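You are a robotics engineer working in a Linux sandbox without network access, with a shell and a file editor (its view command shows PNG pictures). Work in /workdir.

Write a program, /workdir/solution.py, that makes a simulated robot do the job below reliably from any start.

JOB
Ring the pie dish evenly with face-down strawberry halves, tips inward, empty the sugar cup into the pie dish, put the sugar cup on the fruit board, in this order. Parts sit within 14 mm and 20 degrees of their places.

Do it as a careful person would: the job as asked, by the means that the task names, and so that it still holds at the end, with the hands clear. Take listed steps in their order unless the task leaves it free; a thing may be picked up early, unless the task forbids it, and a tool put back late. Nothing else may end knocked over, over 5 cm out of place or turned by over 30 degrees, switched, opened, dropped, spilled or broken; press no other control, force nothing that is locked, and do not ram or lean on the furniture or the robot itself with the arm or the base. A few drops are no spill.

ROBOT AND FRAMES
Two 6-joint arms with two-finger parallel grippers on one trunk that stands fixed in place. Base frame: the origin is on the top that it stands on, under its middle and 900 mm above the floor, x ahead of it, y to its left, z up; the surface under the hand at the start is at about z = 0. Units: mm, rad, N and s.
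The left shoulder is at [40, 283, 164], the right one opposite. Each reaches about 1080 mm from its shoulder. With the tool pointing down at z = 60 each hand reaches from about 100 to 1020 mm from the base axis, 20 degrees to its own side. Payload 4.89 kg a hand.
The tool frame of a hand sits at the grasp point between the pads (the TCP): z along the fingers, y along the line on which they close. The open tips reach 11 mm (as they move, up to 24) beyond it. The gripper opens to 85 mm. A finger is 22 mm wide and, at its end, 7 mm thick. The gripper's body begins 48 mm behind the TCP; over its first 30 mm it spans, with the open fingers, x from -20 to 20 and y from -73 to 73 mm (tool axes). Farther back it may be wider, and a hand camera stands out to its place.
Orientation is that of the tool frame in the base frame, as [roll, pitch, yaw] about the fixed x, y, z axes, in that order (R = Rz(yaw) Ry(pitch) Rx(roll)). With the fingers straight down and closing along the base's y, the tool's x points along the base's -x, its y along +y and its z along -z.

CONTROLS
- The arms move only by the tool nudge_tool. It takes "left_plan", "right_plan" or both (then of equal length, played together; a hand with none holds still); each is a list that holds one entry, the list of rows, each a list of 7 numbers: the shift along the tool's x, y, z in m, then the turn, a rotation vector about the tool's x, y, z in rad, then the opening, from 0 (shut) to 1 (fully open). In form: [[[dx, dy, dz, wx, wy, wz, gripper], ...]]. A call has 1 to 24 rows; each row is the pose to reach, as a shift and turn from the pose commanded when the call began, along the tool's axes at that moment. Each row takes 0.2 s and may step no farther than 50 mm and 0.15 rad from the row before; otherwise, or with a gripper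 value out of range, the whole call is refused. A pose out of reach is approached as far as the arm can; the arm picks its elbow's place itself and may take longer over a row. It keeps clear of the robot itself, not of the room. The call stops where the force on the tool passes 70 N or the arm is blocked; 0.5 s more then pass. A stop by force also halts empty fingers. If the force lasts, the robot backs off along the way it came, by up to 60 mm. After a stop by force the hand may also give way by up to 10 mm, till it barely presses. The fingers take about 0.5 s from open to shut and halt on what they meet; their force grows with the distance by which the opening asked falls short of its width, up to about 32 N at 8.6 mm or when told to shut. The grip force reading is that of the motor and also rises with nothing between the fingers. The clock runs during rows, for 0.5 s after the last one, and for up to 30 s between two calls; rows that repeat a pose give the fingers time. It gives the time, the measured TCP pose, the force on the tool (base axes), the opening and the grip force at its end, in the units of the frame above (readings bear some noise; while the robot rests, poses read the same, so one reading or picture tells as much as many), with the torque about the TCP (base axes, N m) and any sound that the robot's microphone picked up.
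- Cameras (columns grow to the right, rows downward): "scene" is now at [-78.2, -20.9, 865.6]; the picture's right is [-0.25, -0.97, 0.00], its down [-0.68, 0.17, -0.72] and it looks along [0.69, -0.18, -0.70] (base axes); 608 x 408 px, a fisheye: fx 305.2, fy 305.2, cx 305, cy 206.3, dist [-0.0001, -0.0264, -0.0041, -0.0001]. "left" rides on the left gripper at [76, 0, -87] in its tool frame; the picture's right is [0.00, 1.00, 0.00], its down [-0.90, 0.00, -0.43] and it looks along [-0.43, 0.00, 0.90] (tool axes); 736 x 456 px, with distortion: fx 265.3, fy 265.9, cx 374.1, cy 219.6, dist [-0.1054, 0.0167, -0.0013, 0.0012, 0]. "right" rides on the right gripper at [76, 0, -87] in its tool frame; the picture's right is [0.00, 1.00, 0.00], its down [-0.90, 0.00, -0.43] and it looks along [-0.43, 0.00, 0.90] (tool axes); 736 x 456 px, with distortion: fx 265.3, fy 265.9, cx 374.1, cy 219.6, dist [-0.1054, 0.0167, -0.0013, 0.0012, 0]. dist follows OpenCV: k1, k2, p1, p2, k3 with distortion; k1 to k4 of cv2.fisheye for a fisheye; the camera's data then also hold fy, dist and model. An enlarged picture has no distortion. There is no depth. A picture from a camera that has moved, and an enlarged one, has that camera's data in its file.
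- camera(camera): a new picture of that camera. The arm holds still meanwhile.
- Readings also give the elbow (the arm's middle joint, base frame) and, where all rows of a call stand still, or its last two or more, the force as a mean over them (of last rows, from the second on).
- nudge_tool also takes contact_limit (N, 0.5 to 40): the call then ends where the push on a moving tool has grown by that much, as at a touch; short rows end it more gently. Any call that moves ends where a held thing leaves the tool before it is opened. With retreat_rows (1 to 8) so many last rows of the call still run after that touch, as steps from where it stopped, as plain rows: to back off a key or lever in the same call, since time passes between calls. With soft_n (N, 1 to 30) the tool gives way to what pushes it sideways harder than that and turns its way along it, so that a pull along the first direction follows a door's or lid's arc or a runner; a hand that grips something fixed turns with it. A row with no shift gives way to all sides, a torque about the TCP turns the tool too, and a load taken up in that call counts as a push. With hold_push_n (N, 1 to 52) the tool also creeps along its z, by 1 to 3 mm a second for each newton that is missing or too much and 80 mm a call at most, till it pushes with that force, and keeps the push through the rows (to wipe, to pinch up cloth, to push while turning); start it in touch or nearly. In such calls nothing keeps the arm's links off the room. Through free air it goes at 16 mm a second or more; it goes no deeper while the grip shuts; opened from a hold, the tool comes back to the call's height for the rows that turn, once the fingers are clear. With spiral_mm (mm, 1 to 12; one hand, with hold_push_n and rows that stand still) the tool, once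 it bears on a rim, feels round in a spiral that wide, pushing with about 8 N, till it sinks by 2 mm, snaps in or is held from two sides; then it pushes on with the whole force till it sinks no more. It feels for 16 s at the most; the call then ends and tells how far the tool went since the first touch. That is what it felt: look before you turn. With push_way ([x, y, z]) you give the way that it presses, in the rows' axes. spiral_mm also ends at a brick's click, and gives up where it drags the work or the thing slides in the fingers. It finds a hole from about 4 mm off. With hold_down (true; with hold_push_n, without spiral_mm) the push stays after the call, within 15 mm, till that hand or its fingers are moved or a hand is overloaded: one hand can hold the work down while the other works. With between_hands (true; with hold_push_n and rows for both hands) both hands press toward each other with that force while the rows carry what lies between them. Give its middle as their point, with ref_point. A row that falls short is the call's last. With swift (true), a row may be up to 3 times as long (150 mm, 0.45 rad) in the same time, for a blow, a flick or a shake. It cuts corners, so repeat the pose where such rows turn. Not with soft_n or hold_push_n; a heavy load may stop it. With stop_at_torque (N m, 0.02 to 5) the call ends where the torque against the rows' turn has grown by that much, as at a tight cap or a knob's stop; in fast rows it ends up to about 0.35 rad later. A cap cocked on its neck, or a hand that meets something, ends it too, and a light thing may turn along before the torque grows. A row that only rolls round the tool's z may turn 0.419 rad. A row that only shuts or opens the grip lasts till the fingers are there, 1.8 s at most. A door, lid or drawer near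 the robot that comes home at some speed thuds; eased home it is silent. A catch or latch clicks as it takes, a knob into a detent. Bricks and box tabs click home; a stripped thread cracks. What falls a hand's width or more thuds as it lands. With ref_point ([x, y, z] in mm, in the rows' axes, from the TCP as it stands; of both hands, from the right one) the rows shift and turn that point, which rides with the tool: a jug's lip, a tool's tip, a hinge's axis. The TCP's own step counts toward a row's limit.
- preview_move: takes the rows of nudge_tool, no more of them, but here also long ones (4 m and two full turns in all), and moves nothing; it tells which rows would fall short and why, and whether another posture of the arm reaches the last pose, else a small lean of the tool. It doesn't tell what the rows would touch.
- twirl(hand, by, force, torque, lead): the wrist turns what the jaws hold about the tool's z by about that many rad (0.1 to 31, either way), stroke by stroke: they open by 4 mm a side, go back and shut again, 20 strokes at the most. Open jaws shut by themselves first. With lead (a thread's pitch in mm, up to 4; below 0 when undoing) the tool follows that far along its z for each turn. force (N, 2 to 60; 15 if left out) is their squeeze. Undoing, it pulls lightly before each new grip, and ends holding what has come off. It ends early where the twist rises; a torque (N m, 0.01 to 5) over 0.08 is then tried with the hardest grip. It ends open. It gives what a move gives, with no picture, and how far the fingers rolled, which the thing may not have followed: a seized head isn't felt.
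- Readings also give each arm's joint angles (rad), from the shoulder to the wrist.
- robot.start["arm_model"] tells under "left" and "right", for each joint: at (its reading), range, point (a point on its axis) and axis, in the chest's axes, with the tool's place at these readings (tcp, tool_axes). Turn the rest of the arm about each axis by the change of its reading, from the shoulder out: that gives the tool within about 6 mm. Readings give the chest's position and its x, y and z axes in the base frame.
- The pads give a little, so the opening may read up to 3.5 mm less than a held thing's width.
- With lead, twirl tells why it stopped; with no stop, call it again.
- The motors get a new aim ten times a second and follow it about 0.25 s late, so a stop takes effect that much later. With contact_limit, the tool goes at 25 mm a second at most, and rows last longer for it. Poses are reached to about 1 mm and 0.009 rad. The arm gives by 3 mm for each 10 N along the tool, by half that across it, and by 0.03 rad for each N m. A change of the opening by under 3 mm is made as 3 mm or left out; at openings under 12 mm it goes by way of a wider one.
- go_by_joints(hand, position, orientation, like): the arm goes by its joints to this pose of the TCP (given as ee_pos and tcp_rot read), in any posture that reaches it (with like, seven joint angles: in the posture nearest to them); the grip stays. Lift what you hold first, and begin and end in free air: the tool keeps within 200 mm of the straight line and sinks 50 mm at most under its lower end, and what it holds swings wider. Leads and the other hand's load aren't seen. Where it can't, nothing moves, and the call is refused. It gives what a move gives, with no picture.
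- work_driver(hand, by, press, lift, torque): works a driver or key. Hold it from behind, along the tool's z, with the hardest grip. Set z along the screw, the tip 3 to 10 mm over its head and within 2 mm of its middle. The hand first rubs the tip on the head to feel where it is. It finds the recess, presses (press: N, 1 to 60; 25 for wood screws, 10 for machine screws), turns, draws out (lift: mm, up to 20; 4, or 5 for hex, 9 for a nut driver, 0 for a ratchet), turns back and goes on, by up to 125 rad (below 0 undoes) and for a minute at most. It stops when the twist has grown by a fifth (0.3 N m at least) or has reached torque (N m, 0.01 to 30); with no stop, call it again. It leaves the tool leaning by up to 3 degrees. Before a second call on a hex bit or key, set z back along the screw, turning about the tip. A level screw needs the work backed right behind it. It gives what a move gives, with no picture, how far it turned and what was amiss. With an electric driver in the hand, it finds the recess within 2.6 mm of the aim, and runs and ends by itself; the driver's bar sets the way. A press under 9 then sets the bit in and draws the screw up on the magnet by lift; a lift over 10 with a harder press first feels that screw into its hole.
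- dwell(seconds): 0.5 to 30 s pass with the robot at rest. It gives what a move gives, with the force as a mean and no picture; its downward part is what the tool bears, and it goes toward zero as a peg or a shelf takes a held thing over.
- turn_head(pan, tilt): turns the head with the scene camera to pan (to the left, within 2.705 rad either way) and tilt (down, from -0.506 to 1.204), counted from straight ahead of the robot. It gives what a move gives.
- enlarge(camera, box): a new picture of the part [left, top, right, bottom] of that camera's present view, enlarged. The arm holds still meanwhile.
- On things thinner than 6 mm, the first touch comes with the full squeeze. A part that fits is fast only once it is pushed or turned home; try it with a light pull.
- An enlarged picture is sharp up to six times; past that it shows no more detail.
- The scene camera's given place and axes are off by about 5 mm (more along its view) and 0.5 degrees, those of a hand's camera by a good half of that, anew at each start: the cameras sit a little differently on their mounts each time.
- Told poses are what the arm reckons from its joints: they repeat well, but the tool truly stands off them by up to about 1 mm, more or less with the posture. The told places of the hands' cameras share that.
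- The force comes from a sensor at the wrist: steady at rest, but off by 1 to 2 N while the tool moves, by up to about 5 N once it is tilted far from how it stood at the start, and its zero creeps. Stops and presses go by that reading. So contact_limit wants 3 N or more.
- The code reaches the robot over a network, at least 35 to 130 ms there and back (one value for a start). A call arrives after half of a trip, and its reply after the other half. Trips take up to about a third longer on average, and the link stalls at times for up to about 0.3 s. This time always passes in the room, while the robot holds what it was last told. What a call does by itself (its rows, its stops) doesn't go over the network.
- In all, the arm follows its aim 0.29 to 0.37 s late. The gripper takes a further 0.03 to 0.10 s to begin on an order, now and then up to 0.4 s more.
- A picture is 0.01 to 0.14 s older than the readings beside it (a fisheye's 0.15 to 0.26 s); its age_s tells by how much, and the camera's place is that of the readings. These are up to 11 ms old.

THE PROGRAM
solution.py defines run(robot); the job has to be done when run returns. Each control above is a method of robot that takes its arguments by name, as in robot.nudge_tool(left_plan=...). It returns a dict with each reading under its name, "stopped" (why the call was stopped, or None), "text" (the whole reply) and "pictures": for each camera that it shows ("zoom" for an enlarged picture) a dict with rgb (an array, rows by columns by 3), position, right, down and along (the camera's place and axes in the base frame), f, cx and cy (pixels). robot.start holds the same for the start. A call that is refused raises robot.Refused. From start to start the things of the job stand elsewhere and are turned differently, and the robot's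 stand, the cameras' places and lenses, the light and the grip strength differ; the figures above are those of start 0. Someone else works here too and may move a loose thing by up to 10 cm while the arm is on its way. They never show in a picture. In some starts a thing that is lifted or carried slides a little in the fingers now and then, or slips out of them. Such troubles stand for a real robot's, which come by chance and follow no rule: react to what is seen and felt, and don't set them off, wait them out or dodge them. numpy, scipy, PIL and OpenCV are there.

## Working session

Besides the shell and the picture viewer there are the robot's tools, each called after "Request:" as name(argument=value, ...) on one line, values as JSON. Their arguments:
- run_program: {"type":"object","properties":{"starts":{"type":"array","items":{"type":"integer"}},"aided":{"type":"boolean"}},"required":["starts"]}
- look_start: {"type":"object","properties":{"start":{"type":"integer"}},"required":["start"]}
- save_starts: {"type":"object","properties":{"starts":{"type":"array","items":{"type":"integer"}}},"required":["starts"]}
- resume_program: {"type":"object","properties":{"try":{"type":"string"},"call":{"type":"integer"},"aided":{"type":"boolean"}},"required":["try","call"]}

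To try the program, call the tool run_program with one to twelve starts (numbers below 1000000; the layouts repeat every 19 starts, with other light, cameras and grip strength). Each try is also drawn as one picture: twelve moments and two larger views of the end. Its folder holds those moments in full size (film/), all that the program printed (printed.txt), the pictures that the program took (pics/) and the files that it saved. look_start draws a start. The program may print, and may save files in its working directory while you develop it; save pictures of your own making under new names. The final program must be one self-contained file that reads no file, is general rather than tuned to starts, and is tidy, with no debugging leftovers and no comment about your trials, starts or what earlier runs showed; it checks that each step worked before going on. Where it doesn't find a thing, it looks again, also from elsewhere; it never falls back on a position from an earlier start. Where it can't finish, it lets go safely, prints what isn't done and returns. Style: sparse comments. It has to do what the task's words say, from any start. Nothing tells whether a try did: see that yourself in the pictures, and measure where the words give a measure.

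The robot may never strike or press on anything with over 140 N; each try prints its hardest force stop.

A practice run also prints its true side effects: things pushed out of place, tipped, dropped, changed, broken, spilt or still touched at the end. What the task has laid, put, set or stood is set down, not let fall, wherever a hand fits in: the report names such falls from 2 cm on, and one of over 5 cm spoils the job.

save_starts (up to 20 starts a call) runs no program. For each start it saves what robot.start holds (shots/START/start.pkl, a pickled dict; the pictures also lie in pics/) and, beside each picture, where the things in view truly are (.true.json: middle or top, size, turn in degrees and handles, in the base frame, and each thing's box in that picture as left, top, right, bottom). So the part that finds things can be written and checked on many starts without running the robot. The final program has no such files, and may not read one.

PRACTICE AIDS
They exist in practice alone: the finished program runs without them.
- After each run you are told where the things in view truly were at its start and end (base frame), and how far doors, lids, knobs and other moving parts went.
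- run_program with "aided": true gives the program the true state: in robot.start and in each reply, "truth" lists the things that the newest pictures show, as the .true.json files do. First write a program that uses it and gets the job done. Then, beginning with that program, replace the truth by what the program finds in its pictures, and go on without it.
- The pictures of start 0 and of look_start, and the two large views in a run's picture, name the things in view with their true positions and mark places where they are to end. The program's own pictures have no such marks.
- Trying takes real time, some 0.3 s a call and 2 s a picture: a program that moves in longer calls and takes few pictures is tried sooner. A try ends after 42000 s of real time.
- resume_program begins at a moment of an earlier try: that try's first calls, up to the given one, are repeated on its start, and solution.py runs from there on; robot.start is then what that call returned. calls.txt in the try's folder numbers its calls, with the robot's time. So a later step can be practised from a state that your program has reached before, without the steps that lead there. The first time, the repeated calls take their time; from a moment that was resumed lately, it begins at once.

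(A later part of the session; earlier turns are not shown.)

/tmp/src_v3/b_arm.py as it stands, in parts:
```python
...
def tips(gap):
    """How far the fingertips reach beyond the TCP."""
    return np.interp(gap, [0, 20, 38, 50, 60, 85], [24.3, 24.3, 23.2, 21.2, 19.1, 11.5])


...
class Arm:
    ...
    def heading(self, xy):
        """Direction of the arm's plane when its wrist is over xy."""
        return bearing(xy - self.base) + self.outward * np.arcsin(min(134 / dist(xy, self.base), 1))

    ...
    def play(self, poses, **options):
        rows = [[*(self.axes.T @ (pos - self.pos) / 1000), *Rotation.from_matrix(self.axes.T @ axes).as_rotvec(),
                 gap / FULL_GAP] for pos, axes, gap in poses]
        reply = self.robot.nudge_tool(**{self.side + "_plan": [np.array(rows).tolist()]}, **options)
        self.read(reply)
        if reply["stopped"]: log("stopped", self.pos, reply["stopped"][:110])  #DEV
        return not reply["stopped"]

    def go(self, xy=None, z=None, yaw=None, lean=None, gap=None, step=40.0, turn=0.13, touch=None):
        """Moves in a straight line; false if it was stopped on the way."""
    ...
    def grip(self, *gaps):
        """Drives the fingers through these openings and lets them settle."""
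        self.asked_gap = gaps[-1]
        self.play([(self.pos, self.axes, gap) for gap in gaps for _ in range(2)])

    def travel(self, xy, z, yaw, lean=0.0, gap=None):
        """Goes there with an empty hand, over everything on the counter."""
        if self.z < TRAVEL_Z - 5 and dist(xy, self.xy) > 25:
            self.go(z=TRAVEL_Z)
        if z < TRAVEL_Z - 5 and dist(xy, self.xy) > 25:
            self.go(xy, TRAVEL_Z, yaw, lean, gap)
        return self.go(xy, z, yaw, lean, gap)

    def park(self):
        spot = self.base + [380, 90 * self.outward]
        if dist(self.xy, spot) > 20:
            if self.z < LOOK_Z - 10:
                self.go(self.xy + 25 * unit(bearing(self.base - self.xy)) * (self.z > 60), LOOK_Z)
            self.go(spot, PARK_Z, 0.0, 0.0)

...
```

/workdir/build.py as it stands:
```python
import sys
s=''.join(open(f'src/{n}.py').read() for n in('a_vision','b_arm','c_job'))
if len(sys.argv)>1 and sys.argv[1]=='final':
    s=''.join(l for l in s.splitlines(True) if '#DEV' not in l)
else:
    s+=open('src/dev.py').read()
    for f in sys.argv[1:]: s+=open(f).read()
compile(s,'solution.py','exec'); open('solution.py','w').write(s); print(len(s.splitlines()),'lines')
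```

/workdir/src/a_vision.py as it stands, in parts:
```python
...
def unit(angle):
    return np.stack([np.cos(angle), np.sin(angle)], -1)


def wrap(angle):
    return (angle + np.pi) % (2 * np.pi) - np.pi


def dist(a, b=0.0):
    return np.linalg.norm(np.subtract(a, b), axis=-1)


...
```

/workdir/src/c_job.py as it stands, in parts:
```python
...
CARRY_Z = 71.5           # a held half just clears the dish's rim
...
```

Request:
run_program(starts=[117], aided=true)

```text
start 117: the program ran to its end; ended at 347 s after 239 calls; force stops 0; side effects: halved berry broken; halved berry broken; halved berry broken; picture: runs/037_start117/film.png
truly, at the start (base frame, mm): pie dish middle [691.0, -140.0, 20.0], turned -119.0 degrees; strawberry half middle [594.0, 267.0, 21.0], turned -64.0 degrees; strawberry half middle [591.0, 205.0, 21.0], turned 87.0 degrees; strawberry half middle [614.0, 146.0, 21.0], turned -87.0 degrees; strawberry half middle [623.0, 81.0, 21.0], turned -106.0 degrees; strawberry half middle [665.0, 248.0, 21.0], turned 127.0 degrees; strawberry half middle [688.0, 186.0, 21.0], turned -96.0 degrees; strawberry half middle [685.0, 123.0, 21.0], turned 126.0 degrees; sugar cup middle [676.0, -336.0, 17.0], turned -175.0 degrees; fruit board middle [642.0, 180.0, 6.0], turned -81.0 degrees; strawberry slice middle [385.0, -98.0, 70.0], turned -155.0 degrees; strawberry slice middle [383.0, -123.0, 54.0], turned -47.0 degrees; strawberry slice middle [394.0, -84.0, 60.0], turned 86.0 degrees; strawberry slice middle [372.0, -105.0, 60.0], turned 126.0 degrees; strawberry slice middle [366.0, -128.0, 55.0], turned -32.0 degrees; strawberry top middle [459.0, 181.0, 21.0], turned -116.0 degrees
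truly, at the end (base frame, mm): pie dish middle [691.0, -140.0, 20.0], turned -119.0 degrees; strawberry half middle [595.0, 267.0, 21.0], turned -64.0 degrees; strawberry half middle [591.0, 206.0, 21.0], turned 87.0 degrees; strawberry half middle [614.0, 145.0, 21.0], turned -87.0 degrees; strawberry half middle [623.0, 80.0, 21.0], turned -107.0 degrees; strawberry half middle [665.0, 248.0, 21.0], turned 126.0 degrees; strawberry half middle [687.0, 187.0, 21.0], turned -89.0 degrees; strawberry half middle [688.0, 123.0, 21.0], turned 139.0 degrees; sugar cup middle [676.0, -336.0, 17.0], turned -175.0 degrees; fruit board middle [642.0, 180.0, 6.0], turned -81.0 degrees; strawberry top middle [484.0, 181.0, 13.0], turned -98.0 degrees; strawberry top middle [459.0, 181.0, 21.0], turned -116.0 degrees; strawberry top middle [473.0, 237.0, 10.0], turned -101.0 degrees; strawberry top middle [446.0, 209.0, 10.0], turned -96.0 degrees; strawberry top middle [421.0, 179.0, 11.0], turned -111.0 degrees; clamshell lid middle [415.0, 196.0, 13.0], turned to 180.0 degrees (shut 0.0, open 180.0)
truly, parts that move: kitchen scale tare button slides from 0 (shut) to 2 (open) mm: -0 at the start, -0 to -0 on the way, -0 at the end; clamshell lid turns from 0 (shut) to 180 (open) degrees: 180 at the start, 180 to 180 on the way, 180 at the end
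```

```bash
cd /workdir && cat runs/037_start117/exp.txt
```

```text
 40.0>40.8 36.0>36.5 40.0>40.8 36.0>36.5 40.0>40.8 35.5>35.5 40.0>40.8 35.0>35.5 39.0>39.7 35.0>34.7 38.0>37.6 37.0>37.6 36.0>37.6 35.0>34.7 34.0>34.7 33.0>34.7 32.0>31.7 31.0>31.7 30.0>31.7 33.0>31.7 36.0>36.8 39.0>39.7 38.5>39.7 38.0>39.7 37.5>36.5 37.0>36.5 36.5>36.5 36.0>36.5 35.5>36.5 35.0>36.5
[[35.6, 35.6]] n 12 35.5/0.3 35.5/0.2 35.5/0.2 35.5/0.1 35.5/0.1 35.5/0.1 35.5/0.1 35.5/0.1 36.0/0.2 36.0/0.1 36.0/0.1 36.0/0.1 AFTER  36.0/0.0 35.2/1.0
[[35.3, 35.3]] n 12 35.5/1.3 35.5/0.3 36.0/0.8 36.0/0.7 35.5/1.3 35.5/0.6 35.5/0.5 36.0/0.7 36.0/1.4 35.2/0.5 35.5/0.3 35.5/1.2 AFTER  35.5/0.4 35.2/1.1
[[35.0, 35.0]] n 12 35.5/1.5 35.5/1.2 35.5/1.1 35.2/1.8 35.2/1.3 35.5/1.0 35.5/0.5 36.0/0.7 35.2/1.2 35.2/1.0 35.5/0.6 35.5/0.3 AFTER  35.5/0.2 35.2/0.4 34.7/2.0
[[34.7, 34.7]] n 12 35.2/2.3 34.4/5.7 34.4/4.9 34.4/5.3 34.4/5.4 34.4/4.9 34.4/5.4 34.4/5.2 34.4/5.4 34.4/5.3 35.5/1.6 34.4/4.7 AFTER  35.2/1.2
[[34.4, 34.4]] n 2 35.2/2.8 34.7/0.0S AFTER  35.5/0.0 34.7/0.1 34.7/0.1 33.6/0.1 33.6/0.1 32.8/0.2 32.8/0.0
t: 256.1 | left_ee_pos: [680.2, 187.1, 35.8] | left_tcp_rot: [-3.137, 0.0, 3.14] | left_contact_force: [-0.1, 0.4, -0.4] | left_mean force: [0.08, 0.31, -0.27] | left_moment: [-0.05, 0.0, 0.0] | left_finger_gap: 25.3 | left_grasp_force: 0.1 | left_joint angles: [0.154, 0.593, 0.0, 1.632, 2.227, 1.566, 0.152] | left_elbow: [294.0, 377.0, 515.9] | right_ee_pos: [440.3, -509.6, 320.5] | right_tcp_rot: [3.142, 0.0, 3.14] | right_contact_force: [0.2, 0.3, -0.2] | right_mean force: [0.17, 0.21, -0.02] | right_moment: [-0.02, 0.0
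{'by': -0.1, 'force': 3, 'lead': -1} n 4 25.3/0.1 z0.1 24.8/0.0 z0.6 24.8/0.1 z0.4 24.8/0.1 z0.6, AFTER  35.5/0.1 34.7/0.0 34.7/0.0 33.6/0.1 33.6/0.1 32.8/0.1 32.8/0.1
t: 308.4 | left_ee_pos: [690.7, 126.9, 35.7] | left_tcp_rot: [-3.141, 0.003, -2.306] | left_contact_force: [0.2, 0.1, -0.4] | left_mean force: [0.18, 0.3, -0.34] | left_moment: [-0.01, 0.03, -0.01] | left_finger_gap: 25.3 | left_grasp_force: 0.1 | left_joint angles: [0.243, 0.658, 0.0, 1.518, 2.176, 1.574, 1.079] | left_elbow: [310.0, 351.1, 499.9] | right_ee_pos: [440.3, -509.6, 320.5] | right_tcp_rot: [3.142, 0.0, 3.14] | right_contact_force: [0.2, -0.1, -0.2] | right_mean force: [0.29, 0.04, -0.14] | right_moment: [0.06
{'by': -0.2, 'force': 6, 'lead': -1} n 4 25.3/0.1 z0.3 24.8/0.0 z0.2 24.8/0.0 z0.6 24.8/0.1 z0.4, AFTER  36.0/0.0 34.7/0.2 34.7/0.0 33.9/0.1 33.9/0.1 32.8/0.2 32.8/0.1
```

```bash
cd /workdir && for d in runs/02[678]_start*; do echo "$d slips $(grep -c SLIPPED $d/log.txt) grips $(grep -c ' grip ' $d/log.txt)"; done; cat > exp16_tail.py <<'EOF'

def log(*a): pass
def run(robot):
    arms=[Arm(robot,'left'),Arm(robot,'right')]
    T=[t for t in robot.start['truth'] if t['name']=='strawberry half']
    mid=np.mean([t['centre'][:2] for t in T],0)
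    arm=min(arms,key=lambda a:dist(a.base,mid))
    for o in arms:
        if o is not arm: o.park()
    rng=np.random.default_rng(int(abs(mid[0]*7))+SEED)
    out=open('exp.txt','w')
    arm.grip(0); arm.grip(0); print('shut',arm.gap,arm.squeeze,file=out); arm.grip(47)
    for t,w in zip(T,CFG):
        xy=np.array(t['centre'][:2],float); tip=np.radians(t['yaw']+90)
        yaw=min((tip,tip+np.pi),key=lambda y:abs(wrap(y-arm.heading(xy))))
        p=xy-7.5*unit(tip)
        arm.travel(p,70,yaw,gap=47)
        arm.go(p,12+tips(47)+5,yaw,0.0,step=8); arm.go(p,12+tips(47)-4,yaw,0.0,step=1.5,touch=3)
        z=arm.z-tips(47)+tips(34)+0.7
        res=[]
        for k in range(N):
            y=yaw+rng.uniform(-.05,.05); q=p+rng.uniform(-1.5,1.5)*unit(tip)+rng.uniform(-1,1)*unit(tip+np.pi/2)
            arm.go(q,z,y,0.0)
            arm.grip(w); s='%.1f/%.1f'%(arm.gap,arm.squeeze)
            ok=arm.go(q,CARRY_Z,y,0.0,step=15); s+=' L%.1f'%arm.squeeze+'S'*(not ok)
            if ok:
                ok=arm.go(q+[-30,-80*arm.outward],CARRY_Z,y+rng.choice([-1,1])*1.0,0.0,step=30); s+=' %.1f'%arm.squeeze+'S'*(not ok)
            if ok:
                ok=arm.go(q,CARRY_Z,y,0.0,step=30); s+=' %.1f'%arm.squeeze+'S'*(not ok)
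            if not ok: res.append(s); arm.grip(47); break
            if k==N-1:
                tr=robot.camera(camera=arm.side)['truth']
                h=min((u for u in tr if u['name']=='strawberry half'),key=lambda u:dist(u['centre'][:2],xy))
                s+=' held dz %.1f tilt %d'%(h['centre'][2]-21-(arm.z-z),h['tilt'])
            arm.go(q,z+1,y,0.0,step=10); arm.grip(47)
            res.append(s)
        print(w,' | '.join(res),file=out,flush=True)
        arm.go(z=70)
N=3; SEED=0
CFG=[35.3,35.0,34.8,35.3,35.0,34.8,35.0]
EOF
python3 build.py exp16_tail.py
```

```text
runs/026_start14 slips 4 grips 11
runs/026_start15 slips 0 grips 7
runs/026_start16 slips 0 grips 7
runs/026_start17 slips 0 grips 7
runs/026_start18 slips 1 grips 11
runs/026_start7 slips 1 grips 8
runs/027_start0 slips 0 grips 7
runs/027_start14 slips 1 grips 8
runs/027_start18 slips 1 grips 8
runs/027_start7 slips 3 grips 9
runs/028_start101 slips 0 grips 7
runs/028_start102 slips 0 grips 7
runs/028_start103 slips 1 grips 8
runs/028_start104 slips 1 grips 9
runs/028_start105 slips 0 grips 7
runs/028_start106 slips 0 grips 7
runs/028_start107 slips 0 grips 7
runs/028_start108 slips 0 grips 7
1345 lines
```

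Request:
run_program(starts=[117,108,101,14], aided=true)

```text
start 117: the program ran to its end; ended at 290 s after 199 calls; force stops 0; side effects: halved berry broken; picture: runs/038_start117/film.png
truly, at the start (base frame, mm): pie dish middle [691.0, -140.0, 20.0], turned -119.0 degrees; strawberry half middle [594.0, 267.0, 21.0], turned -64.0 degrees; strawberry half middle [591.0, 205.0, 21.0], turned 87.0 degrees; strawberry half middle [614.0, 146.0, 21.0], turned -87.0 degrees; strawberry half middle [623.0, 81.0, 21.0], turned -106.0 degrees; strawberry half middle [665.0, 248.0, 21.0], turned 127.0 degrees; strawberry half middle [688.0, 186.0, 21.0], turned -96.0 degrees; strawberry half middle [685.0, 123.0, 21.0], turned 126.0 degrees; sugar cup middle [676.0, -336.0, 17.0], turned -175.0 degrees; fruit board middle [642.0, 180.0, 6.0], turned -81.0 degrees; strawberry slice middle [385.0, -98.0, 70.0], turned -155.0 degrees; strawberry slice middle [383.0, -123.0, 54.0], turned -47.0 degrees; strawberry slice middle [394.0, -84.0, 60.0], turned 86.0 degrees; strawberry slice middle [372.0, -105.0, 60.0], turned 126.0 degrees; strawberry slice middle [366.0, -128.0, 55.0], turned -32.0 degrees; strawberry top middle [459.0, 181.0, 21.0], turned -116.0 degrees
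truly, at the end (base frame, mm): pie dish middle [691.0, -140.0, 20.0], turned -119.0 degrees; strawberry half middle [596.0, 268.0, 21.0], turned -63.0 degrees; strawberry half middle [590.0, 204.0, 21.0], turned 87.0 degrees; strawberry half middle [614.0, 147.0, 21.0], turned -86.0 degrees; strawberry half middle [637.0, 88.0, 20.0], turned -98.0 degrees; strawberry half middle [665.0, 248.0, 21.0], turned 127.0 degrees; strawberry half middle [688.0, 186.0, 21.0], turned -95.0 degrees; strawberry half middle [686.0, 123.0, 21.0], turned 126.0 degrees; sugar cup middle [676.0, -336.0, 17.0], turned -175.0 degrees; fruit board middle [642.0, 180.0, 6.0], turned -81.0 degrees; strawberry top middle [484.0, 181.0, 13.0], turned -98.0 degrees; strawberry top middle [459.0, 181.0, 21.0], turned -116.0 degrees; strawberry top middle [473.0, 237.0, 10.0], turned -101.0 degrees; strawberry top middle [446.0, 209.0, 10.0], turned -96.0 degrees; strawberry top middle [421.0, 179.0, 11.0], turned -111.0 degrees; clamshell lid middle [415.0, 196.0, 13.0], turned to 180.0 degrees (shut 0.0, open 180.0)
truly, parts that move: kitchen scale tare button slides from 0 (shut) to 2 (open) mm: -0 at the start, -0 to -0 on the way, -0 at the end; clamshell lid turns from 0 (shut) to 180 (open) degrees: 180 at the start, 180 to 180 on the way, 180 at the end

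start 108: the program ran to its end; ended at 282 s after 199 calls; force stops 0; side effects: none; picture: runs/038_start108/film.png
truly, at the start (base frame, mm): pie dish middle [667.0, -147.0, 20.0], turned 4.0 degrees; strawberry half middle [706.0, 141.0, 21.0], turned 106.0 degrees; strawberry half middle [720.0, 201.0, 21.0], turned -103.0 degrees; strawberry half middle [708.0, 263.0, 21.0], turned 82.0 degrees; strawberry half middle [710.0, 330.0, 21.0], turned 63.0 degrees; strawberry half middle [639.0, 173.0, 21.0], turned -63.0 degrees; strawberry half middle [628.0, 238.0, 21.0], turned 74.0 degrees; strawberry half middle [642.0, 299.0, 21.0], turned -65.0 degrees; sugar cup middle [607.0, -356.0, 17.0], turned 125.0 degrees; fruit board middle [674.0, 235.0, 6.0], turned 89.0 degrees; strawberry slice middle [385.0, -148.0, 70.0], turned -155.0 degrees; strawberry slice middle [394.0, -134.0, 60.0], turned 86.0 degrees; strawberry slice middle [387.0, -131.0, 55.0], turned 4.0 degrees; strawberry slice middle [372.0, -155.0, 60.0], turned 126.0 degrees; strawberry slice middle [393.0, -156.0, 48.0], turned -38.0 degrees; strawberry slice middle [383.0, -173.0, 54.0], turned -47.0 degrees
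truly, at the end (base frame, mm): pie dish middle [667.0, -147.0, 20.0], turned 4.0 degrees; strawberry half middle [706.0, 140.0, 21.0], turned 107.0 degrees; strawberry half middle [722.0, 201.0, 21.0], turned -103.0 degrees; strawberry half middle [707.0, 263.0, 21.0], turned 83.0 degrees; strawberry half middle [710.0, 330.0, 21.0], turned 63.0 degrees; strawberry half middle [641.0, 175.0, 21.0], turned -61.0 degrees; strawberry half middle [627.0, 237.0, 21.0], turned 75.0 degrees; strawberry half middle [643.0, 299.0, 21.0], turned -65.0 degrees; sugar cup middle [607.0, -356.0, 17.0], turned 125.0 degrees; fruit board middle [674.0, 235.0, 6.0], turned 89.0 degrees; strawberry middle [447.0, 256.0, 15.0], turned 76.0 degrees; strawberry middle [442.0, 303.0, 14.0], turned -71.0 degrees; strawberry top middle [473.0, 188.0, 10.0], turned -101.0 degrees; strawberry top middle [484.0, 131.0, 13.0], turned -98.0 degrees; strawberry top middle [446.0, 160.0, 10.0], turned -96.0 degrees; strawberry middle [404.0, 250.0, 15.0], turned -106.0 degrees
truly, parts that move: clamshell lid turns from 0 (shut) to 180 (open) degrees: 180 at the start, 180 to 180 on the way, 180 at the end; scraps tub handle turns from -138 (shut) to 138 (open) degrees: -138 at the start, -138 to -138 on the way, -138 at the end; scraps tub lid turns from 0 (shut) to 108 (open) degrees: -0 at the start, -0 to -0 on the way, -0 at the end

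start 101: the program ran to its end; ended at 295 s after 199 calls; force stops 0; side effects: none; picture: runs/038_start101/film.png
truly, at the start (base frame, mm): pie dish middle [658.0, -254.0, 20.0], turned -74.0 degrees; strawberry half middle [687.0, -55.0, 21.0], turned 108.0 degrees; strawberry half middle [700.0, 5.0, 21.0], turned -102.0 degrees; strawberry half middle [686.0, 67.0, 21.0], turned 84.0 degrees; strawberry half middle [686.0, 134.0, 21.0], turned 65.0 degrees; strawberry half middle [620.0, -26.0, 21.0], turned -62.0 degrees; strawberry half middle [606.0, 39.0, 21.0], turned 76.0 degrees; strawberry half middle [619.0, 101.0, 21.0], turned -63.0 degrees; sugar cup middle [634.0, -477.0, 17.0], turned -141.0 degrees; fruit board middle [653.0, 38.0, 6.0], turned 90.0 degrees; strawberry top middle [459.0, 131.0, 21.0], turned -116.0 degrees; strawberry top middle [484.0, 131.0, 13.0], turned -98.0 degrees; strawberry top middle [473.0, 187.0, 10.0], turned -101.0 degrees; strawberry top middle [446.0, 159.0, 10.0], turned -96.0 degrees; strawberry top middle [421.0, 129.0, 11.0], turned -111.0 degrees; clamshell lid middle [415.0, 146.0, 13.0], turned to 180.0 degrees (shut 0.0, open 180.0)
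truly, at the end (base frame, mm): pie dish middle [658.0, -254.0, 20.0], turned -74.0 degrees; strawberry half middle [685.0, -54.0, 21.0], turned 109.0 degrees; strawberry half middle [700.0, 5.0, 21.0], turned -99.0 degrees; strawberry half middle [689.0, 70.0, 21.0], turned 71.0 degrees; strawberry half middle [687.0, 135.0, 21.0], turned 65.0 degrees; strawberry half middle [620.0, -24.0, 21.0], turned -62.0 degrees; strawberry half middle [644.0, 59.0, 21.0], turned 74.0 degrees; strawberry half middle [619.0, 102.0, 21.0], turned -62.0 degrees; sugar cup middle [634.0, -477.0, 17.0], turned -141.0 degrees; fruit board middle [653.0, 38.0, 6.0], turned 90.0 degrees; strawberry top middle [484.0, 131.0, 13.0], turned -98.0 degrees; strawberry top middle [459.0, 131.0, 21.0], turned -116.0 degrees; strawberry top middle [473.0, 187.0, 10.0], turned -101.0 degrees; strawberry top middle [446.0, 159.0, 10.0], turned -96.0 degrees; strawberry top middle [421.0, 129.0, 11.0], turned -111.0 degrees; clamshell lid middle [415.0, 146.0, 13.0], turned to 180.0 degrees (shut 0.0, open 180.0)
truly, parts that move: clamshell lid turns from 0 (shut) to 180 (open) degrees: 180 at the start, 180 to 180 on the way, 180 at the end

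start 14: the program ran to its end; ended at 289 s after 199 calls; force stops 0; side effects: none; picture: runs/038_start14/film.png
truly, at the start (base frame, mm): pie dish middle [655.0, -242.0, 20.0], turned -89.0 degrees; strawberry half middle [666.0, 18.0, 21.0], turned 88.0 degrees; strawberry half middle [698.0, 71.0, 21.0], turned -121.0 degrees; strawberry half middle [705.0, 134.0, 21.0], turned 65.0 degrees; strawberry half middle [727.0, 196.0, 21.0], turned 46.0 degrees; strawberry half middle [612.0, 68.0, 21.0], turned -81.0 degrees; strawberry half middle [621.0, 134.0, 21.0], turned 56.0 degrees; strawberry half middle [653.0, 188.0, 21.0], turned -82.0 degrees; sugar cup middle [551.0, -416.0, 17.0], turned -169.0 degrees; fruit board middle [664.0, 117.0, 6.0], turned 71.0 degrees; strawberry top middle [484.0, 181.0, 13.0], turned -98.0 degrees; strawberry top middle [459.0, 181.0, 21.0], turned -116.0 degrees; strawberry top middle [473.0, 237.0, 10.0], turned -101.0 degrees; strawberry top middle [446.0, 209.0, 10.0], turned -96.0 degrees; strawberry slice middle [385.0, -98.0, 70.0], turned -155.0 degrees; strawberry top middle [421.0, 179.0, 11.0], turned -111.0 degrees
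truly, at the end (base frame, mm): pie dish middle [655.0, -242.0, 20.0], turned -89.0 degrees; strawberry half middle [666.0, 19.0, 21.0], turned 89.0 degrees; strawberry half middle [698.0, 70.0, 21.0], turned -120.0 degrees; strawberry half middle [706.0, 135.0, 21.0], turned 65.0 degrees; strawberry half middle [727.0, 198.0, 21.0], turned 47.0 degrees; strawberry half middle [612.0, 69.0, 21.0], turned -80.0 degrees; strawberry half middle [620.0, 135.0, 21.0], turned 56.0 degrees; strawberry half middle [652.0, 188.0, 21.0], turned -82.0 degrees; sugar cup middle [551.0, -416.0, 17.0], turned -169.0 degrees; fruit board middle [664.0, 117.0, 6.0], turned 71.0 degrees; strawberry top middle [484.0, 181.0, 13.0], turned -98.0 degrees; strawberry top middle [473.0, 237.0, 10.0], turned -101.0 degrees; strawberry top middle [459.0, 181.0, 21.0], turned -116.0 degrees; strawberry top middle [446.0, 209.0, 10.0], turned -96.0 degrees; strawberry top middle [421.0, 179.0, 11.0], turned -111.0 degrees; strawberry middle [448.0, 306.0, 15.0], turned 76.0 degrees
truly, parts that move: kitchen scale tare button slides from 0 (shut) to 2 (open) mm: -0 at the start, -0 to -0 on the way, -0 at the end; clamshell lid turns from 0 (shut) to 180 (open) degrees: 180 at the start, 180 to 180 on the way, 180 at the end
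```

```bash
cd /workdir && tail -n 20 runs/038_start*/exp.txt
```

```text
==> runs/038_start101/exp.txt <==
shut 0.0 23.8
35.3 35.6/1.3 L1.4 1.3 1.4 | 35.6/0.2 L0.6 0.9 1.4 | 35.6/0.4 L0.1 0.1 0.1 held dz -34.5 tilt 0
35.0 35.6/1.0 L1.4 2.0 1.6 | 35.6/0.2 L0.7 0.9 0.6 | 36.1/0.7 L0.5 0.7 0.5 held dz -0.4 tilt 0
34.8 35.6/1.5 L1.8 1.1 1.2 | 35.6/0.5 L0.5 0.8 0.4 | 35.6/2.2 L2.0 2.4 2.3 held dz -1.1 tilt 0
35.3 36.1/0.9 L1.1 0.7 1.4 | 35.6/0.0 L0.1 0.0 0.2 | 36.1/0.8 L0.3 0.5 1.1 held dz -0.3 tilt 0
35.0 35.2/0.8 L0.9 0.9 1.0 | 35.6/1.3 L0.8 0.5 0.6 | 36.1/0.0 L0.8 0.9 0.7 held dz 0.7 tilt 1
34.8 34.8/0.1 L0.0 0.1 0.1 | 34.8/0.1 L0.0 0.1 0.0 | 34.8/0.0 L0.0 0.1 0.0 held dz -24.2 tilt 0
35.0 35.2/1.1 L1.0 0.6 1.5 | 35.6/1.1 L1.0 0.7 1.0 | 35.6/0.4 L0.0 0.2 0.1 held dz -36.2 tilt 0

==> runs/038_start108/exp.txt <==
shut 0.0 29.8
35.3 36.0/0.8 L0.6 1.5 1.3 | 36.0/0.4 L0.1 0.0 0.0 | 36.0/0.6 L0.0 0.0 0.0 held dz -34.9 tilt 0
35.0 35.5/2.6 L2.6 2.1 2.1 | 35.5/1.1 L1.0 1.4 1.6 | 36.0/0.6 L0.5 1.1 1.1 held dz -0.2 tilt 1
34.8 35.5/1.6 L2.1 2.2 1.6 | 35.5/1.2 L0.6 0.9 0.9 | 35.2/1.0 L1.7 1.0 2.1 held dz -0.4 tilt 0
35.3 36.0/0.1 L0.0 0.0 0.1 | 36.0/0.2 L0.0 0.1 0.2 | 36.0/0.6 L0.0 0.0 0.0 held dz -35.0 tilt 0
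35.0 35.2/1.2 L0.9 1.4 1.2 | 35.5/0.7 L0.0 0.0 0.0 | 35.5/1.3 L0.6 1.2 0.9 held dz 0.2 tilt 1
34.8 35.5/2.5 L1.9 2.4 1.8 | 35.5/1.1 L1.2 0.8 0.7 | 35.2/2.4 L2.1 2.1 2.4 held dz -0.4 tilt 1
35.0 35.2/1.5 L0.6 0.5 1.3 | 35.5/0.5 L0.1 0.0 0.1 | 35.5/0.9 L1.9 1.2 1.1 held dz -0.3 tilt 0

==> runs/038_start117/exp.txt <==
shut 0.0 34.2
35.3 35.5/0.5 L0.8 0.3 1.0 | 35.5/0.2 L0.7 0.2 0.2 | 35.5/0.1 L0.0 0.0 0.1 held dz -35.6 tilt 0
35.0 35.2/1.4 L2.4 0.9 1.2 | 35.5/0.8 L1.0 1.0 0.9 | 35.2/0.0 L0.0 0.0 0.0 held dz -36.1 tilt 0
34.8 35.2/2.6 L2.4 2.3 2.7 | 35.2/1.3 L1.1 1.0 0.8 | 35.5/1.2 L1.1 0.9 1.1 held dz -0.3 tilt 1
35.3 35.5/0.2 L0.1 0.0 0.1 | 35.5/0.0 L0.1 0.0 0.1 | 35.2/0.0 L0.1 0.1 0.1 held dz -25.9 tilt 1
35.0 35.5/1.3 L0.5 1.0 1.1 | 36.0/0.9 L0.8 0.6 1.4 | 35.2/2.1 L1.0 1.4 1.2 held dz -0.2 tilt 2
34.8 35.5/0.7 L1.1 0.8 1.6 | 35.2/2.7 L2.1 1.9 2.6 | 35.2/0.5 L0.3 0.7 1.1 held dz -0.3 tilt 1
35.0 35.5/1.0 L1.3 1.1 1.5 | 35.5/0.3 L0.7 1.1 0.5 | 35.5/0.1 L0.0 0.1 0.0 held dz -36.0 tilt 0

==> runs/038_start14/exp.txt <==
shut 0.0 33.3
35.3 35.6/2.1 L2.1 2.4 1.6 | 35.6/0.5 L0.5 0.5 0.5 | 35.6/0.6 L0.5 0.5 0.5 held dz -0.9 tilt 0
35.0 35.2/1.8 L2.2 2.4 1.9 | 35.6/0.1 L0.3 0.7 0.0 | 35.6/0.1 L0.1 0.5 1.0 held dz -0.6 tilt 0
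34.8 35.2/1.8 L1.9 1.1 1.3 | 35.6/2.2 L1.8 2.0 1.8 | 35.2/1.7 L1.7 2.0 1.7 held dz -0.8 tilt 0
35.3 35.6/1.7 L1.7 1.5 1.8 | 35.6/1.1 L1.4 0.8 0.8 | 35.6/0.5 L1.0 0.8 1.0 held dz -0.2 tilt 1
35.0 35.2/2.1 L1.8 1.6 1.5 | 35.6/0.8 L0.8 0.5 1.6 | 35.6/0.9 L0.7 0.7 1.1 held dz -0.1 tilt 0
34.8 35.2/2.1 L2.4 2.7 2.7 | 35.6/1.0 L0.8 1.1 1.0 | 35.6/0.6 L0.1 0.1 0.0 held dz -35.2 tilt 0
35.0 35.6/0.8 L0.7 0.7 1.1 | 36.0/1.1 L0.8 0.5 0.6 | 35.2/1.4 L1.1 1.4 1.2 held dz -0.9 tilt 0
```

```bash
cd /workdir && cat > exp17_tail.py <<'EOF'

def log(*a): pass
def run(robot):
    arms=[Arm(robot,'left'),Arm(robot,'right')]
    T=[t for t in robot.start['truth'] if t['name']=='strawberry half']
    mid=np.mean([t['centre'][:2] for t in T],0)
    arm=min(arms,key=lambda a:dist(a.base,mid))
    for o in arms:
        if o is not arm: o.park()
    rng=np.random.default_rng(int(abs(mid[0]*7))+SEED)
    out=open('exp.txt','w')
    for t,w in zip(T,CFG):
        xy=np.array(t['centre'][:2],float); tip=np.radians(t['yaw']+90)
        yaw=min((tip,tip+np.pi),key=lambda y:abs(wrap(y-arm.heading(xy))))
        p=xy-7.5*unit(tip)
        arm.travel(p,70,yaw,gap=47)
        arm.go(p,12+tips(47)+5,yaw,0.0,step=8); arm.go(p,12+tips(47)-4,yaw,0.0,step=1.5,touch=3)
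        z=arm.z-tips(47)+tips(34)+0.7
        res=[]
        for k in range(N):
            frm=(47,41.5,39.5)[k%3]
            if k%3==0:
                arm.grip(47)
                y=yaw+rng.uniform(-.05,.05); q=p+rng.uniform(-1.5,1.5)*unit(tip)+rng.uniform(-1,1)*unit(tip+np.pi/2)
                arm.go(q,z,y,0.0)
                seq=[w]
            else: seq=[frm,w]
            arm.asked_gap=w
            ok=arm.play([(arm.pos,arm.axes,g) for g in seq for _ in range(2)])
            res.append('%.1f'%arm.squeeze+('' if ok else 'S')+('|' if k%3==2 else ' '))
            if not ok: break
        print(w,''.join(res),file=out,flush=True)
        arm.grip(44); arm.go(z=70)
N=24; SEED=0
CFG=[35.0,34.9,34.8,34.8,34.7,34.6,34.5]
EOF
python3 build.py exp17_tail.py
```

```text
1340 lines
```

Request:
run_program(starts=[117,108,101,4], aided=true)

```text
start 117: the program ran to its end; ended at 386 s after 272 calls; force stops 0; side effects: halved berry broken; halved berry broken; picture: runs/039_start117/film.png
truly, at the start (base frame, mm): pie dish middle [691.0, -140.0, 20.0], turned -119.0 degrees; strawberry half middle [594.0, 267.0, 21.0], turned -64.0 degrees; strawberry half middle [591.0, 205.0, 21.0], turned 87.0 degrees; strawberry half middle [614.0, 146.0, 21.0], turned -87.0 degrees; strawberry half middle [623.0, 81.0, 21.0], turned -106.0 degrees; strawberry half middle [665.0, 248.0, 21.0], turned 127.0 degrees; strawberry half middle [688.0, 186.0, 21.0], turned -96.0 degrees; strawberry half middle [685.0, 123.0, 21.0], turned 126.0 degrees; sugar cup middle [676.0, -336.0, 17.0], turned -175.0 degrees; fruit board middle [642.0, 180.0, 6.0], turned -81.0 degrees; strawberry slice middle [385.0, -98.0, 70.0], turned -155.0 degrees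; strawberry slice middle [383.0, -123.0, 54.0], turned -47.0 degrees; strawberry slice middle [394.0, -84.0, 60.0], turned 86.0 degrees; strawberry slice middle [372.0, -105.0, 60.0], turned 126.0 degrees; strawberry slice middle [366.0, -128.0, 55.0], turned -32.0 degrees; strawberry top middle [459.0, 181.0, 21.0], turned -116.0 degrees
truly, at the end (base frame, mm): pie dish middle [691.0, -140.0, 20.0], turned -119.0 degrees; strawberry half middle [595.0, 266.0, 21.0], turned -62.0 degrees; strawberry half middle [590.0, 206.0, 21.0], turned 88.0 degrees; strawberry half middle [614.0, 145.0, 21.0], turned -87.0 degrees; strawberry half middle [625.0, 80.0, 21.0], turned -106.0 degrees; strawberry half middle [663.0, 247.0, 21.0], turned 128.0 degrees; strawberry half middle [688.0, 185.0, 21.0], turned -96.0 degrees; strawberry half middle [685.0, 123.0, 21.0], turned 125.0 degrees; sugar cup middle [676.0, -336.0, 17.0], turned -175.0 degrees; fruit board middle [642.0, 180.0, 6.0], turned -81.0 degrees; strawberry top middle [484.0, 181.0, 13.0], turned -98.0 degrees; strawberry top middle [459.0, 181.0, 21.0], turned -116.0 degrees; strawberry top middle [473.0, 237.0, 10.0], turned -101.0 degrees; strawberry top middle [446.0, 209.0, 10.0], turned -96.0 degrees; strawberry top middle [421.0, 179.0, 11.0], turned -111.0 degrees; clamshell lid middle [415.0, 196.0, 13.0], turned to 180.0 degrees (shut 0.0, open 180.0)
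truly, parts that move: kitchen scale tare button slides from 0 (shut) to 2 (open) mm: -0 at the start, -0 to -0 on the way, -0 at the end; clamshell lid turns from 0 (shut) to 180 (open) degrees: 180 at the start, 180 to 180 on the way, 180 at the end

start 108: the program ran to its end; ended at 228 s after 169 calls; force stops 0; side effects: halved berry broken; picture: runs/039_start108/film.png
truly, at the start (base frame, mm): pie dish middle [667.0, -147.0, 20.0], turned 4.0 degrees; strawberry half middle [706.0, 141.0, 21.0], turned 106.0 degrees; strawberry half middle [720.0, 201.0, 21.0], turned -103.0 degrees; strawberry half middle [708.0, 263.0, 21.0], turned 82.0 degrees; strawberry half middle [710.0, 330.0, 21.0], turned 63.0 degrees; strawberry half middle [639.0, 173.0, 21.0], turned -63.0 degrees; strawberry half middle [628.0, 238.0, 21.0], turned 74.0 degrees; strawberry half middle [642.0, 299.0, 21.0], turned -65.0 degrees; sugar cup middle [607.0, -356.0, 17.0], turned 125.0 degrees; fruit board middle [674.0, 235.0, 6.0], turned 89.0 degrees; strawberry slice middle [385.0, -148.0, 70.0], turned -155.0 degrees; strawberry slice middle [394.0, -134.0, 60.0], turned 86.0 degrees; strawberry slice middle [387.0, -131.0, 55.0], turned 4.0 degrees; strawberry slice middle [372.0, -155.0, 60.0], turned 126.0 degrees; strawberry slice middle [393.0, -156.0, 48.0], turned -38.0 degrees; strawberry slice middle [383.0, -173.0, 54.0], turned -47.0 degrees
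truly, at the end (base frame, mm): pie dish middle [667.0, -147.0, 20.0], turned 4.0 degrees; strawberry half middle [704.0, 141.0, 21.0], turned 106.0 degrees; strawberry half middle [721.0, 201.0, 21.0], turned -102.0 degrees; strawberry half middle [708.0, 262.0, 21.0], turned 82.0 degrees; strawberry half middle [710.0, 329.0, 21.0], turned 63.0 degrees; strawberry half middle [639.0, 174.0, 21.0], turned -64.0 degrees; strawberry half middle [628.0, 240.0, 21.0], turned 74.0 degrees; strawberry half middle [641.0, 300.0, 21.0], turned -65.0 degrees; sugar cup middle [607.0, -356.0, 17.0], turned 125.0 degrees; fruit board middle [674.0, 235.0, 6.0], turned 89.0 degrees; strawberry middle [447.0, 256.0, 15.0], turned 76.0 degrees; strawberry middle [442.0, 303.0, 14.0], turned -71.0 degrees; strawberry top middle [473.0, 188.0, 10.0], turned -101.0 degrees; strawberry top middle [484.0, 131.0, 13.0], turned -98.0 degrees; strawberry top middle [446.0, 160.0, 10.0], turned -96.0 degrees; strawberry middle [404.0, 250.0, 15.0], turned -106.0 degrees
truly, parts that move: scraps tub handle turns from -138 (shut) to 138 (open) degrees: -138 at the start, -138 to -138 on the way, -138 at the end; scraps tub lid turns from 0 (shut) to 108 (open) degrees: -0 at the start, -0 to -0 on the way, -0 at the end

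start 101: the program ran to its end; ended at 341 s after 238 calls; force stops 0; side effects: none; picture: runs/039_start101/film.png
truly, at the start (base frame, mm): pie dish middle [658.0, -254.0, 20.0], turned -74.0 degrees; strawberry half middle [687.0, -55.0, 21.0], turned 108.0 degrees; strawberry half middle [700.0, 5.0, 21.0], turned -102.0 degrees; strawberry half middle [686.0, 67.0, 21.0], turned 84.0 degrees; strawberry half middle [686.0, 134.0, 21.0], turned 65.0 degrees; strawberry half middle [620.0, -26.0, 21.0], turned -62.0 degrees; strawberry half middle [606.0, 39.0, 21.0], turned 76.0 degrees; strawberry half middle [619.0, 101.0, 21.0], turned -63.0 degrees; sugar cup middle [634.0, -477.0, 17.0], turned -141.0 degrees; fruit board middle [653.0, 38.0, 6.0], turned 90.0 degrees; strawberry top middle [459.0, 131.0, 21.0], turned -116.0 degrees; strawberry top middle [484.0, 131.0, 13.0], turned -98.0 degrees; strawberry top middle [473.0, 187.0, 10.0], turned -101.0 degrees; strawberry top middle [446.0, 159.0, 10.0], turned -96.0 degrees; strawberry top middle [421.0, 129.0, 11.0], turned -111.0 degrees; clamshell lid middle [415.0, 146.0, 13.0], turned to 180.0 degrees (shut 0.0, open 180.0)
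truly, at the end (base frame, mm): pie dish middle [658.0, -254.0, 20.0], turned -74.0 degrees; strawberry half middle [686.0, -54.0, 21.0], turned 109.0 degrees; strawberry half middle [700.0, 6.0, 21.0], turned -102.0 degrees; strawberry half middle [685.0, 68.0, 21.0], turned 84.0 degrees; strawberry half middle [686.0, 135.0, 21.0], turned 65.0 degrees; strawberry half middle [621.0, -26.0, 21.0], turned -60.0 degrees; strawberry half middle [630.0, 33.0, 21.0], turned 90.0 degrees; strawberry half middle [619.0, 101.0, 21.0], turned -64.0 degrees; sugar cup middle [634.0, -477.0, 17.0], turned -141.0 degrees; fruit board middle [653.0, 38.0, 6.0], turned 90.0 degrees; strawberry top middle [484.0, 131.0, 13.0], turned -98.0 degrees; strawberry top middle [459.0, 131.0, 21.0], turned -116.0 degrees; strawberry top middle [473.0, 187.0, 10.0], turned -101.0 degrees; strawberry top middle [446.0, 159.0, 10.0], turned -96.0 degrees; strawberry top middle [421.0, 129.0, 11.0], turned -111.0 degrees; clamshell lid middle [415.0, 146.0, 13.0], turned to 180.0 degrees (shut 0.0, open 180.0)
truly, parts that move: clamshell lid turns from 0 (shut) to 180 (open) degrees: 180 at the start, 180 to 180 on the way, 180 at the end

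start 4: the program ran to its end; ended at 281 s after 204 calls; force stops 0; side effects: halved berry broken; picture: runs/039_start4/film.png
truly, at the start (base frame, mm): pie dish middle [656.0, -333.0, 20.0], turned 87.0 degrees; strawberry half middle [707.0, -126.0, 21.0], turned 119.0 degrees; strawberry half middle [707.0, -65.0, 21.0], turned -90.0 degrees; strawberry half middle [681.0, -7.0, 21.0], turned 95.0 degrees; strawberry half middle [668.0, 58.0, 21.0], turned 77.0 degrees; strawberry half middle [635.0, -111.0, 21.0], turned -50.0 degrees; strawberry half middle [609.0, -50.0, 21.0], turned 87.0 degrees; strawberry half middle [609.0, 12.0, 21.0], turned -51.0 degrees; sugar cup middle [631.0, -503.0, 17.0], turned 151.0 degrees; fruit board middle [655.0, -43.0, 6.0], turned 102.0 degrees; strawberry top middle [459.0, 81.0, 21.0], turned -116.0 degrees; strawberry top middle [484.0, 81.0, 13.0], turned -98.0 degrees; strawberry top middle [473.0, 137.0, 10.0], turned -101.0 degrees; strawberry top middle [446.0, 109.0, 10.0], turned -96.0 degrees; strawberry top middle [421.0, 79.0, 11.0], turned -111.0 degrees; clamshell lid middle [415.0, 96.0, 13.0], turned to 180.0 degrees (shut 0.0, open 180.0)
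truly, at the end (base frame, mm): pie dish middle [656.0, -333.0, 20.0], turned 87.0 degrees; strawberry half middle [706.0, -127.0, 21.0], turned 120.0 degrees; strawberry half middle [708.0, -66.0, 21.0], turned -89.0 degrees; strawberry half middle [681.0, -7.0, 21.0], turned 95.0 degrees; strawberry half middle [668.0, 58.0, 21.0], turned 77.0 degrees; strawberry half middle [635.0, -111.0, 21.0], turned -49.0 degrees; strawberry half middle [609.0, -50.0, 21.0], turned 87.0 degrees; strawberry half middle [609.0, 12.0, 21.0], turned -52.0 degrees; sugar cup middle [631.0, -503.0, 17.0], turned 151.0 degrees; fruit board middle [655.0, -43.0, 6.0], turned 102.0 degrees; strawberry top middle [484.0, 81.0, 13.0], turned -98.0 degrees; strawberry top middle [459.0, 81.0, 21.0], turned -116.0 degrees; strawberry top middle [473.0, 137.0, 10.0], turned -101.0 degrees; strawberry top middle [446.0, 109.0, 10.0], turned -96.0 degrees; strawberry top middle [421.0, 79.0, 11.0], turned -111.0 degrees; clamshell lid middle [415.0, 96.0, 13.0], turned to 180.0 degrees (shut 0.0, open 180.0)
truly, parts that move: clamshell lid turns from 0 (shut) to 180 (open) degrees: 180 at the start, 180 to 180 on the way, 180 at the end; scraps tub lid turns from 0 (shut) to 108 (open) degrees: -0 at the start, -0 to -0 on the way, -0 at the end; kitchen scale tare button slides from 0 (shut) to 2 (open) mm: -0 at the start, -0 to -0 on the way, -0 at the end
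```

```bash
cd /workdir && tail -n 20 runs/039_start*/exp.txt
```

```text
==> runs/039_start101/exp.txt <==
35.0 0.8 0.3 1.0|1.3 2.0 1.3|0.9 0.6 0.9|0.9 1.1 0.5|1.7 0.8 1.9|0.5 1.7 1.0|1.2 0.7 0.9|1.4 0.3 0.4|
34.9 1.5 0.1S 
34.8 1.3 1.0 0.5|1.9 0.6 1.9|1.0 1.4 1.0|1.4 1.5 1.9|1.0 1.8 1.4|1.4 1.2 0.5|2.2 0.1S 
34.8 2.0 1.1 1.6|0.2 1.5 0.8|0.6 1.9 1.3|0.7 1.4 0.7|2.1 1.1 1.8|1.1 1.6 1.1|1.3 0.7 0.7|1.7 0.1S 
34.7 1.1 1.2 1.6|1.1 1.7 0.7|1.5 1.3 2.1|0.7 1.5 0.5|1.0 0.4 1.0|2.0 17.4S 
34.6 0.1 0.1 0.0|0.0 0.0 0.0|0.0 0.1 0.1|0.1 0.0 0.0|0.1 0.1 0.1|0.0 0.0 0.1|0.1 0.0 0.0|0.0 0.0 0.0|
34.5 0.1S 

==> runs/039_start108/exp.txt <==
35.0 1.0 2.2 1.4|1.5 0.4 0.5|0.1 1.6 0.9|0.1 0.7 1.7|0.8 0.6 1.8|1.2 0.8 2.1|1.0 0.6 2.1|1.0 2.1 0.9|
34.9 2.1 1.8 2.1|0.9 0.6 0.0|0.8 1.5 0.9|1.8 1.6 0.8|1.5 0.6 2.0|0.8 0.2 0.5|1.6 1.1 1.9|1.2 2.0 1.6|
34.8 2.4 1.4 2.4|0.3 0.2 1.4|1.5 2.6 0.9|0.1S 
34.8 0.0S 
34.7 1.3 2.6 0.1S|
34.6 1.8 1.0 2.1|1.4 2.4 0.0S|
34.5 2.6 0.0S 

==> runs/039_start117/exp.txt <==
35.0 0.9 0.7 1.4|0.7 0.2 0.8|0.3 1.3 1.4|0.8 0.1 0.6|1.2 1.6 1.0|0.0 0.0 1.1|1.1 0.8 0.9|1.0 0.1 1.7|
34.9 0.8 0.6 2.2|1.0 1.1 2.2|0.3 0.9 0.6|0.1 2.2 1.2|0.8 2.0 0.6|1.3 5.1 1.7|2.1 0.7 0.6|0.9 0.2 1.7|
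34.8 0.7 2.0 1.7|0.6 1.7 0.6|1.5 1.7 2.0|0.1 1.4 1.4|1.1 0.3 2.1|0.5 0.5 0.1|2.2 5.5 1.0|2.2 1.2 0.8|
34.8 2.1 5.7 4.9|5.7 5.3 5.4|0.7 0.6 2.2|1.1 1.2 0.5|0.6 1.1 0.4|1.0 2.0 1.3|1.2 1.0 0.8|0.4 0.5 1.1|
34.7 1.7 1.1 2.9|0.9 0.9 1.5|1.0 0.9 1.5|1.3 0.7 1.3|2.5 0.9 1.0|1.2 1.3 0.4|1.3 2.2 1.5|0.6 1.4 0.3|
34.6 1.6 2.6 1.4|2.8 5.8 0.0S|
34.5 2.3 5.2 1.4|2.7 1.3 5.3|0.1S 

==> runs/039_start4/exp.txt <==
35.0 2.0 0.9 2.3|0.4 0.4 0.0|1.4 1.8 1.5|2.7 1.4 2.9|0.9 0.9 0.8|2.7 1.6 2.7|0.5 0.2 1.6|0.8 0.2 2.0|
34.9 0.9 0.6 1.3|1.6 1.0 1.0|1.8 0.8 1.2|2.6 1.3 0.7|2.8 1.5 0.3|1.7 1.3 1.9|1.5 0.6 1.8|1.1 2.6 1.6|
34.8 2.5 1.5 2.4|0.3 2.0 1.3|0.0S 
34.8 1.1 1.8 1.3|1.6 2.2 0.0S|
34.7 1.4 2.0 1.5|1.1 1.9 1.5|2.4 2.3 2.1|6.0 2.0 2.5|1.8 3.0 1.8|2.5 1.2 2.6|1.2 1.8 1.5|0.0S 
34.6 2.2 3.3 1.4|1.9 0.1S 
34.5 1.7 2.8 0.0S|
```

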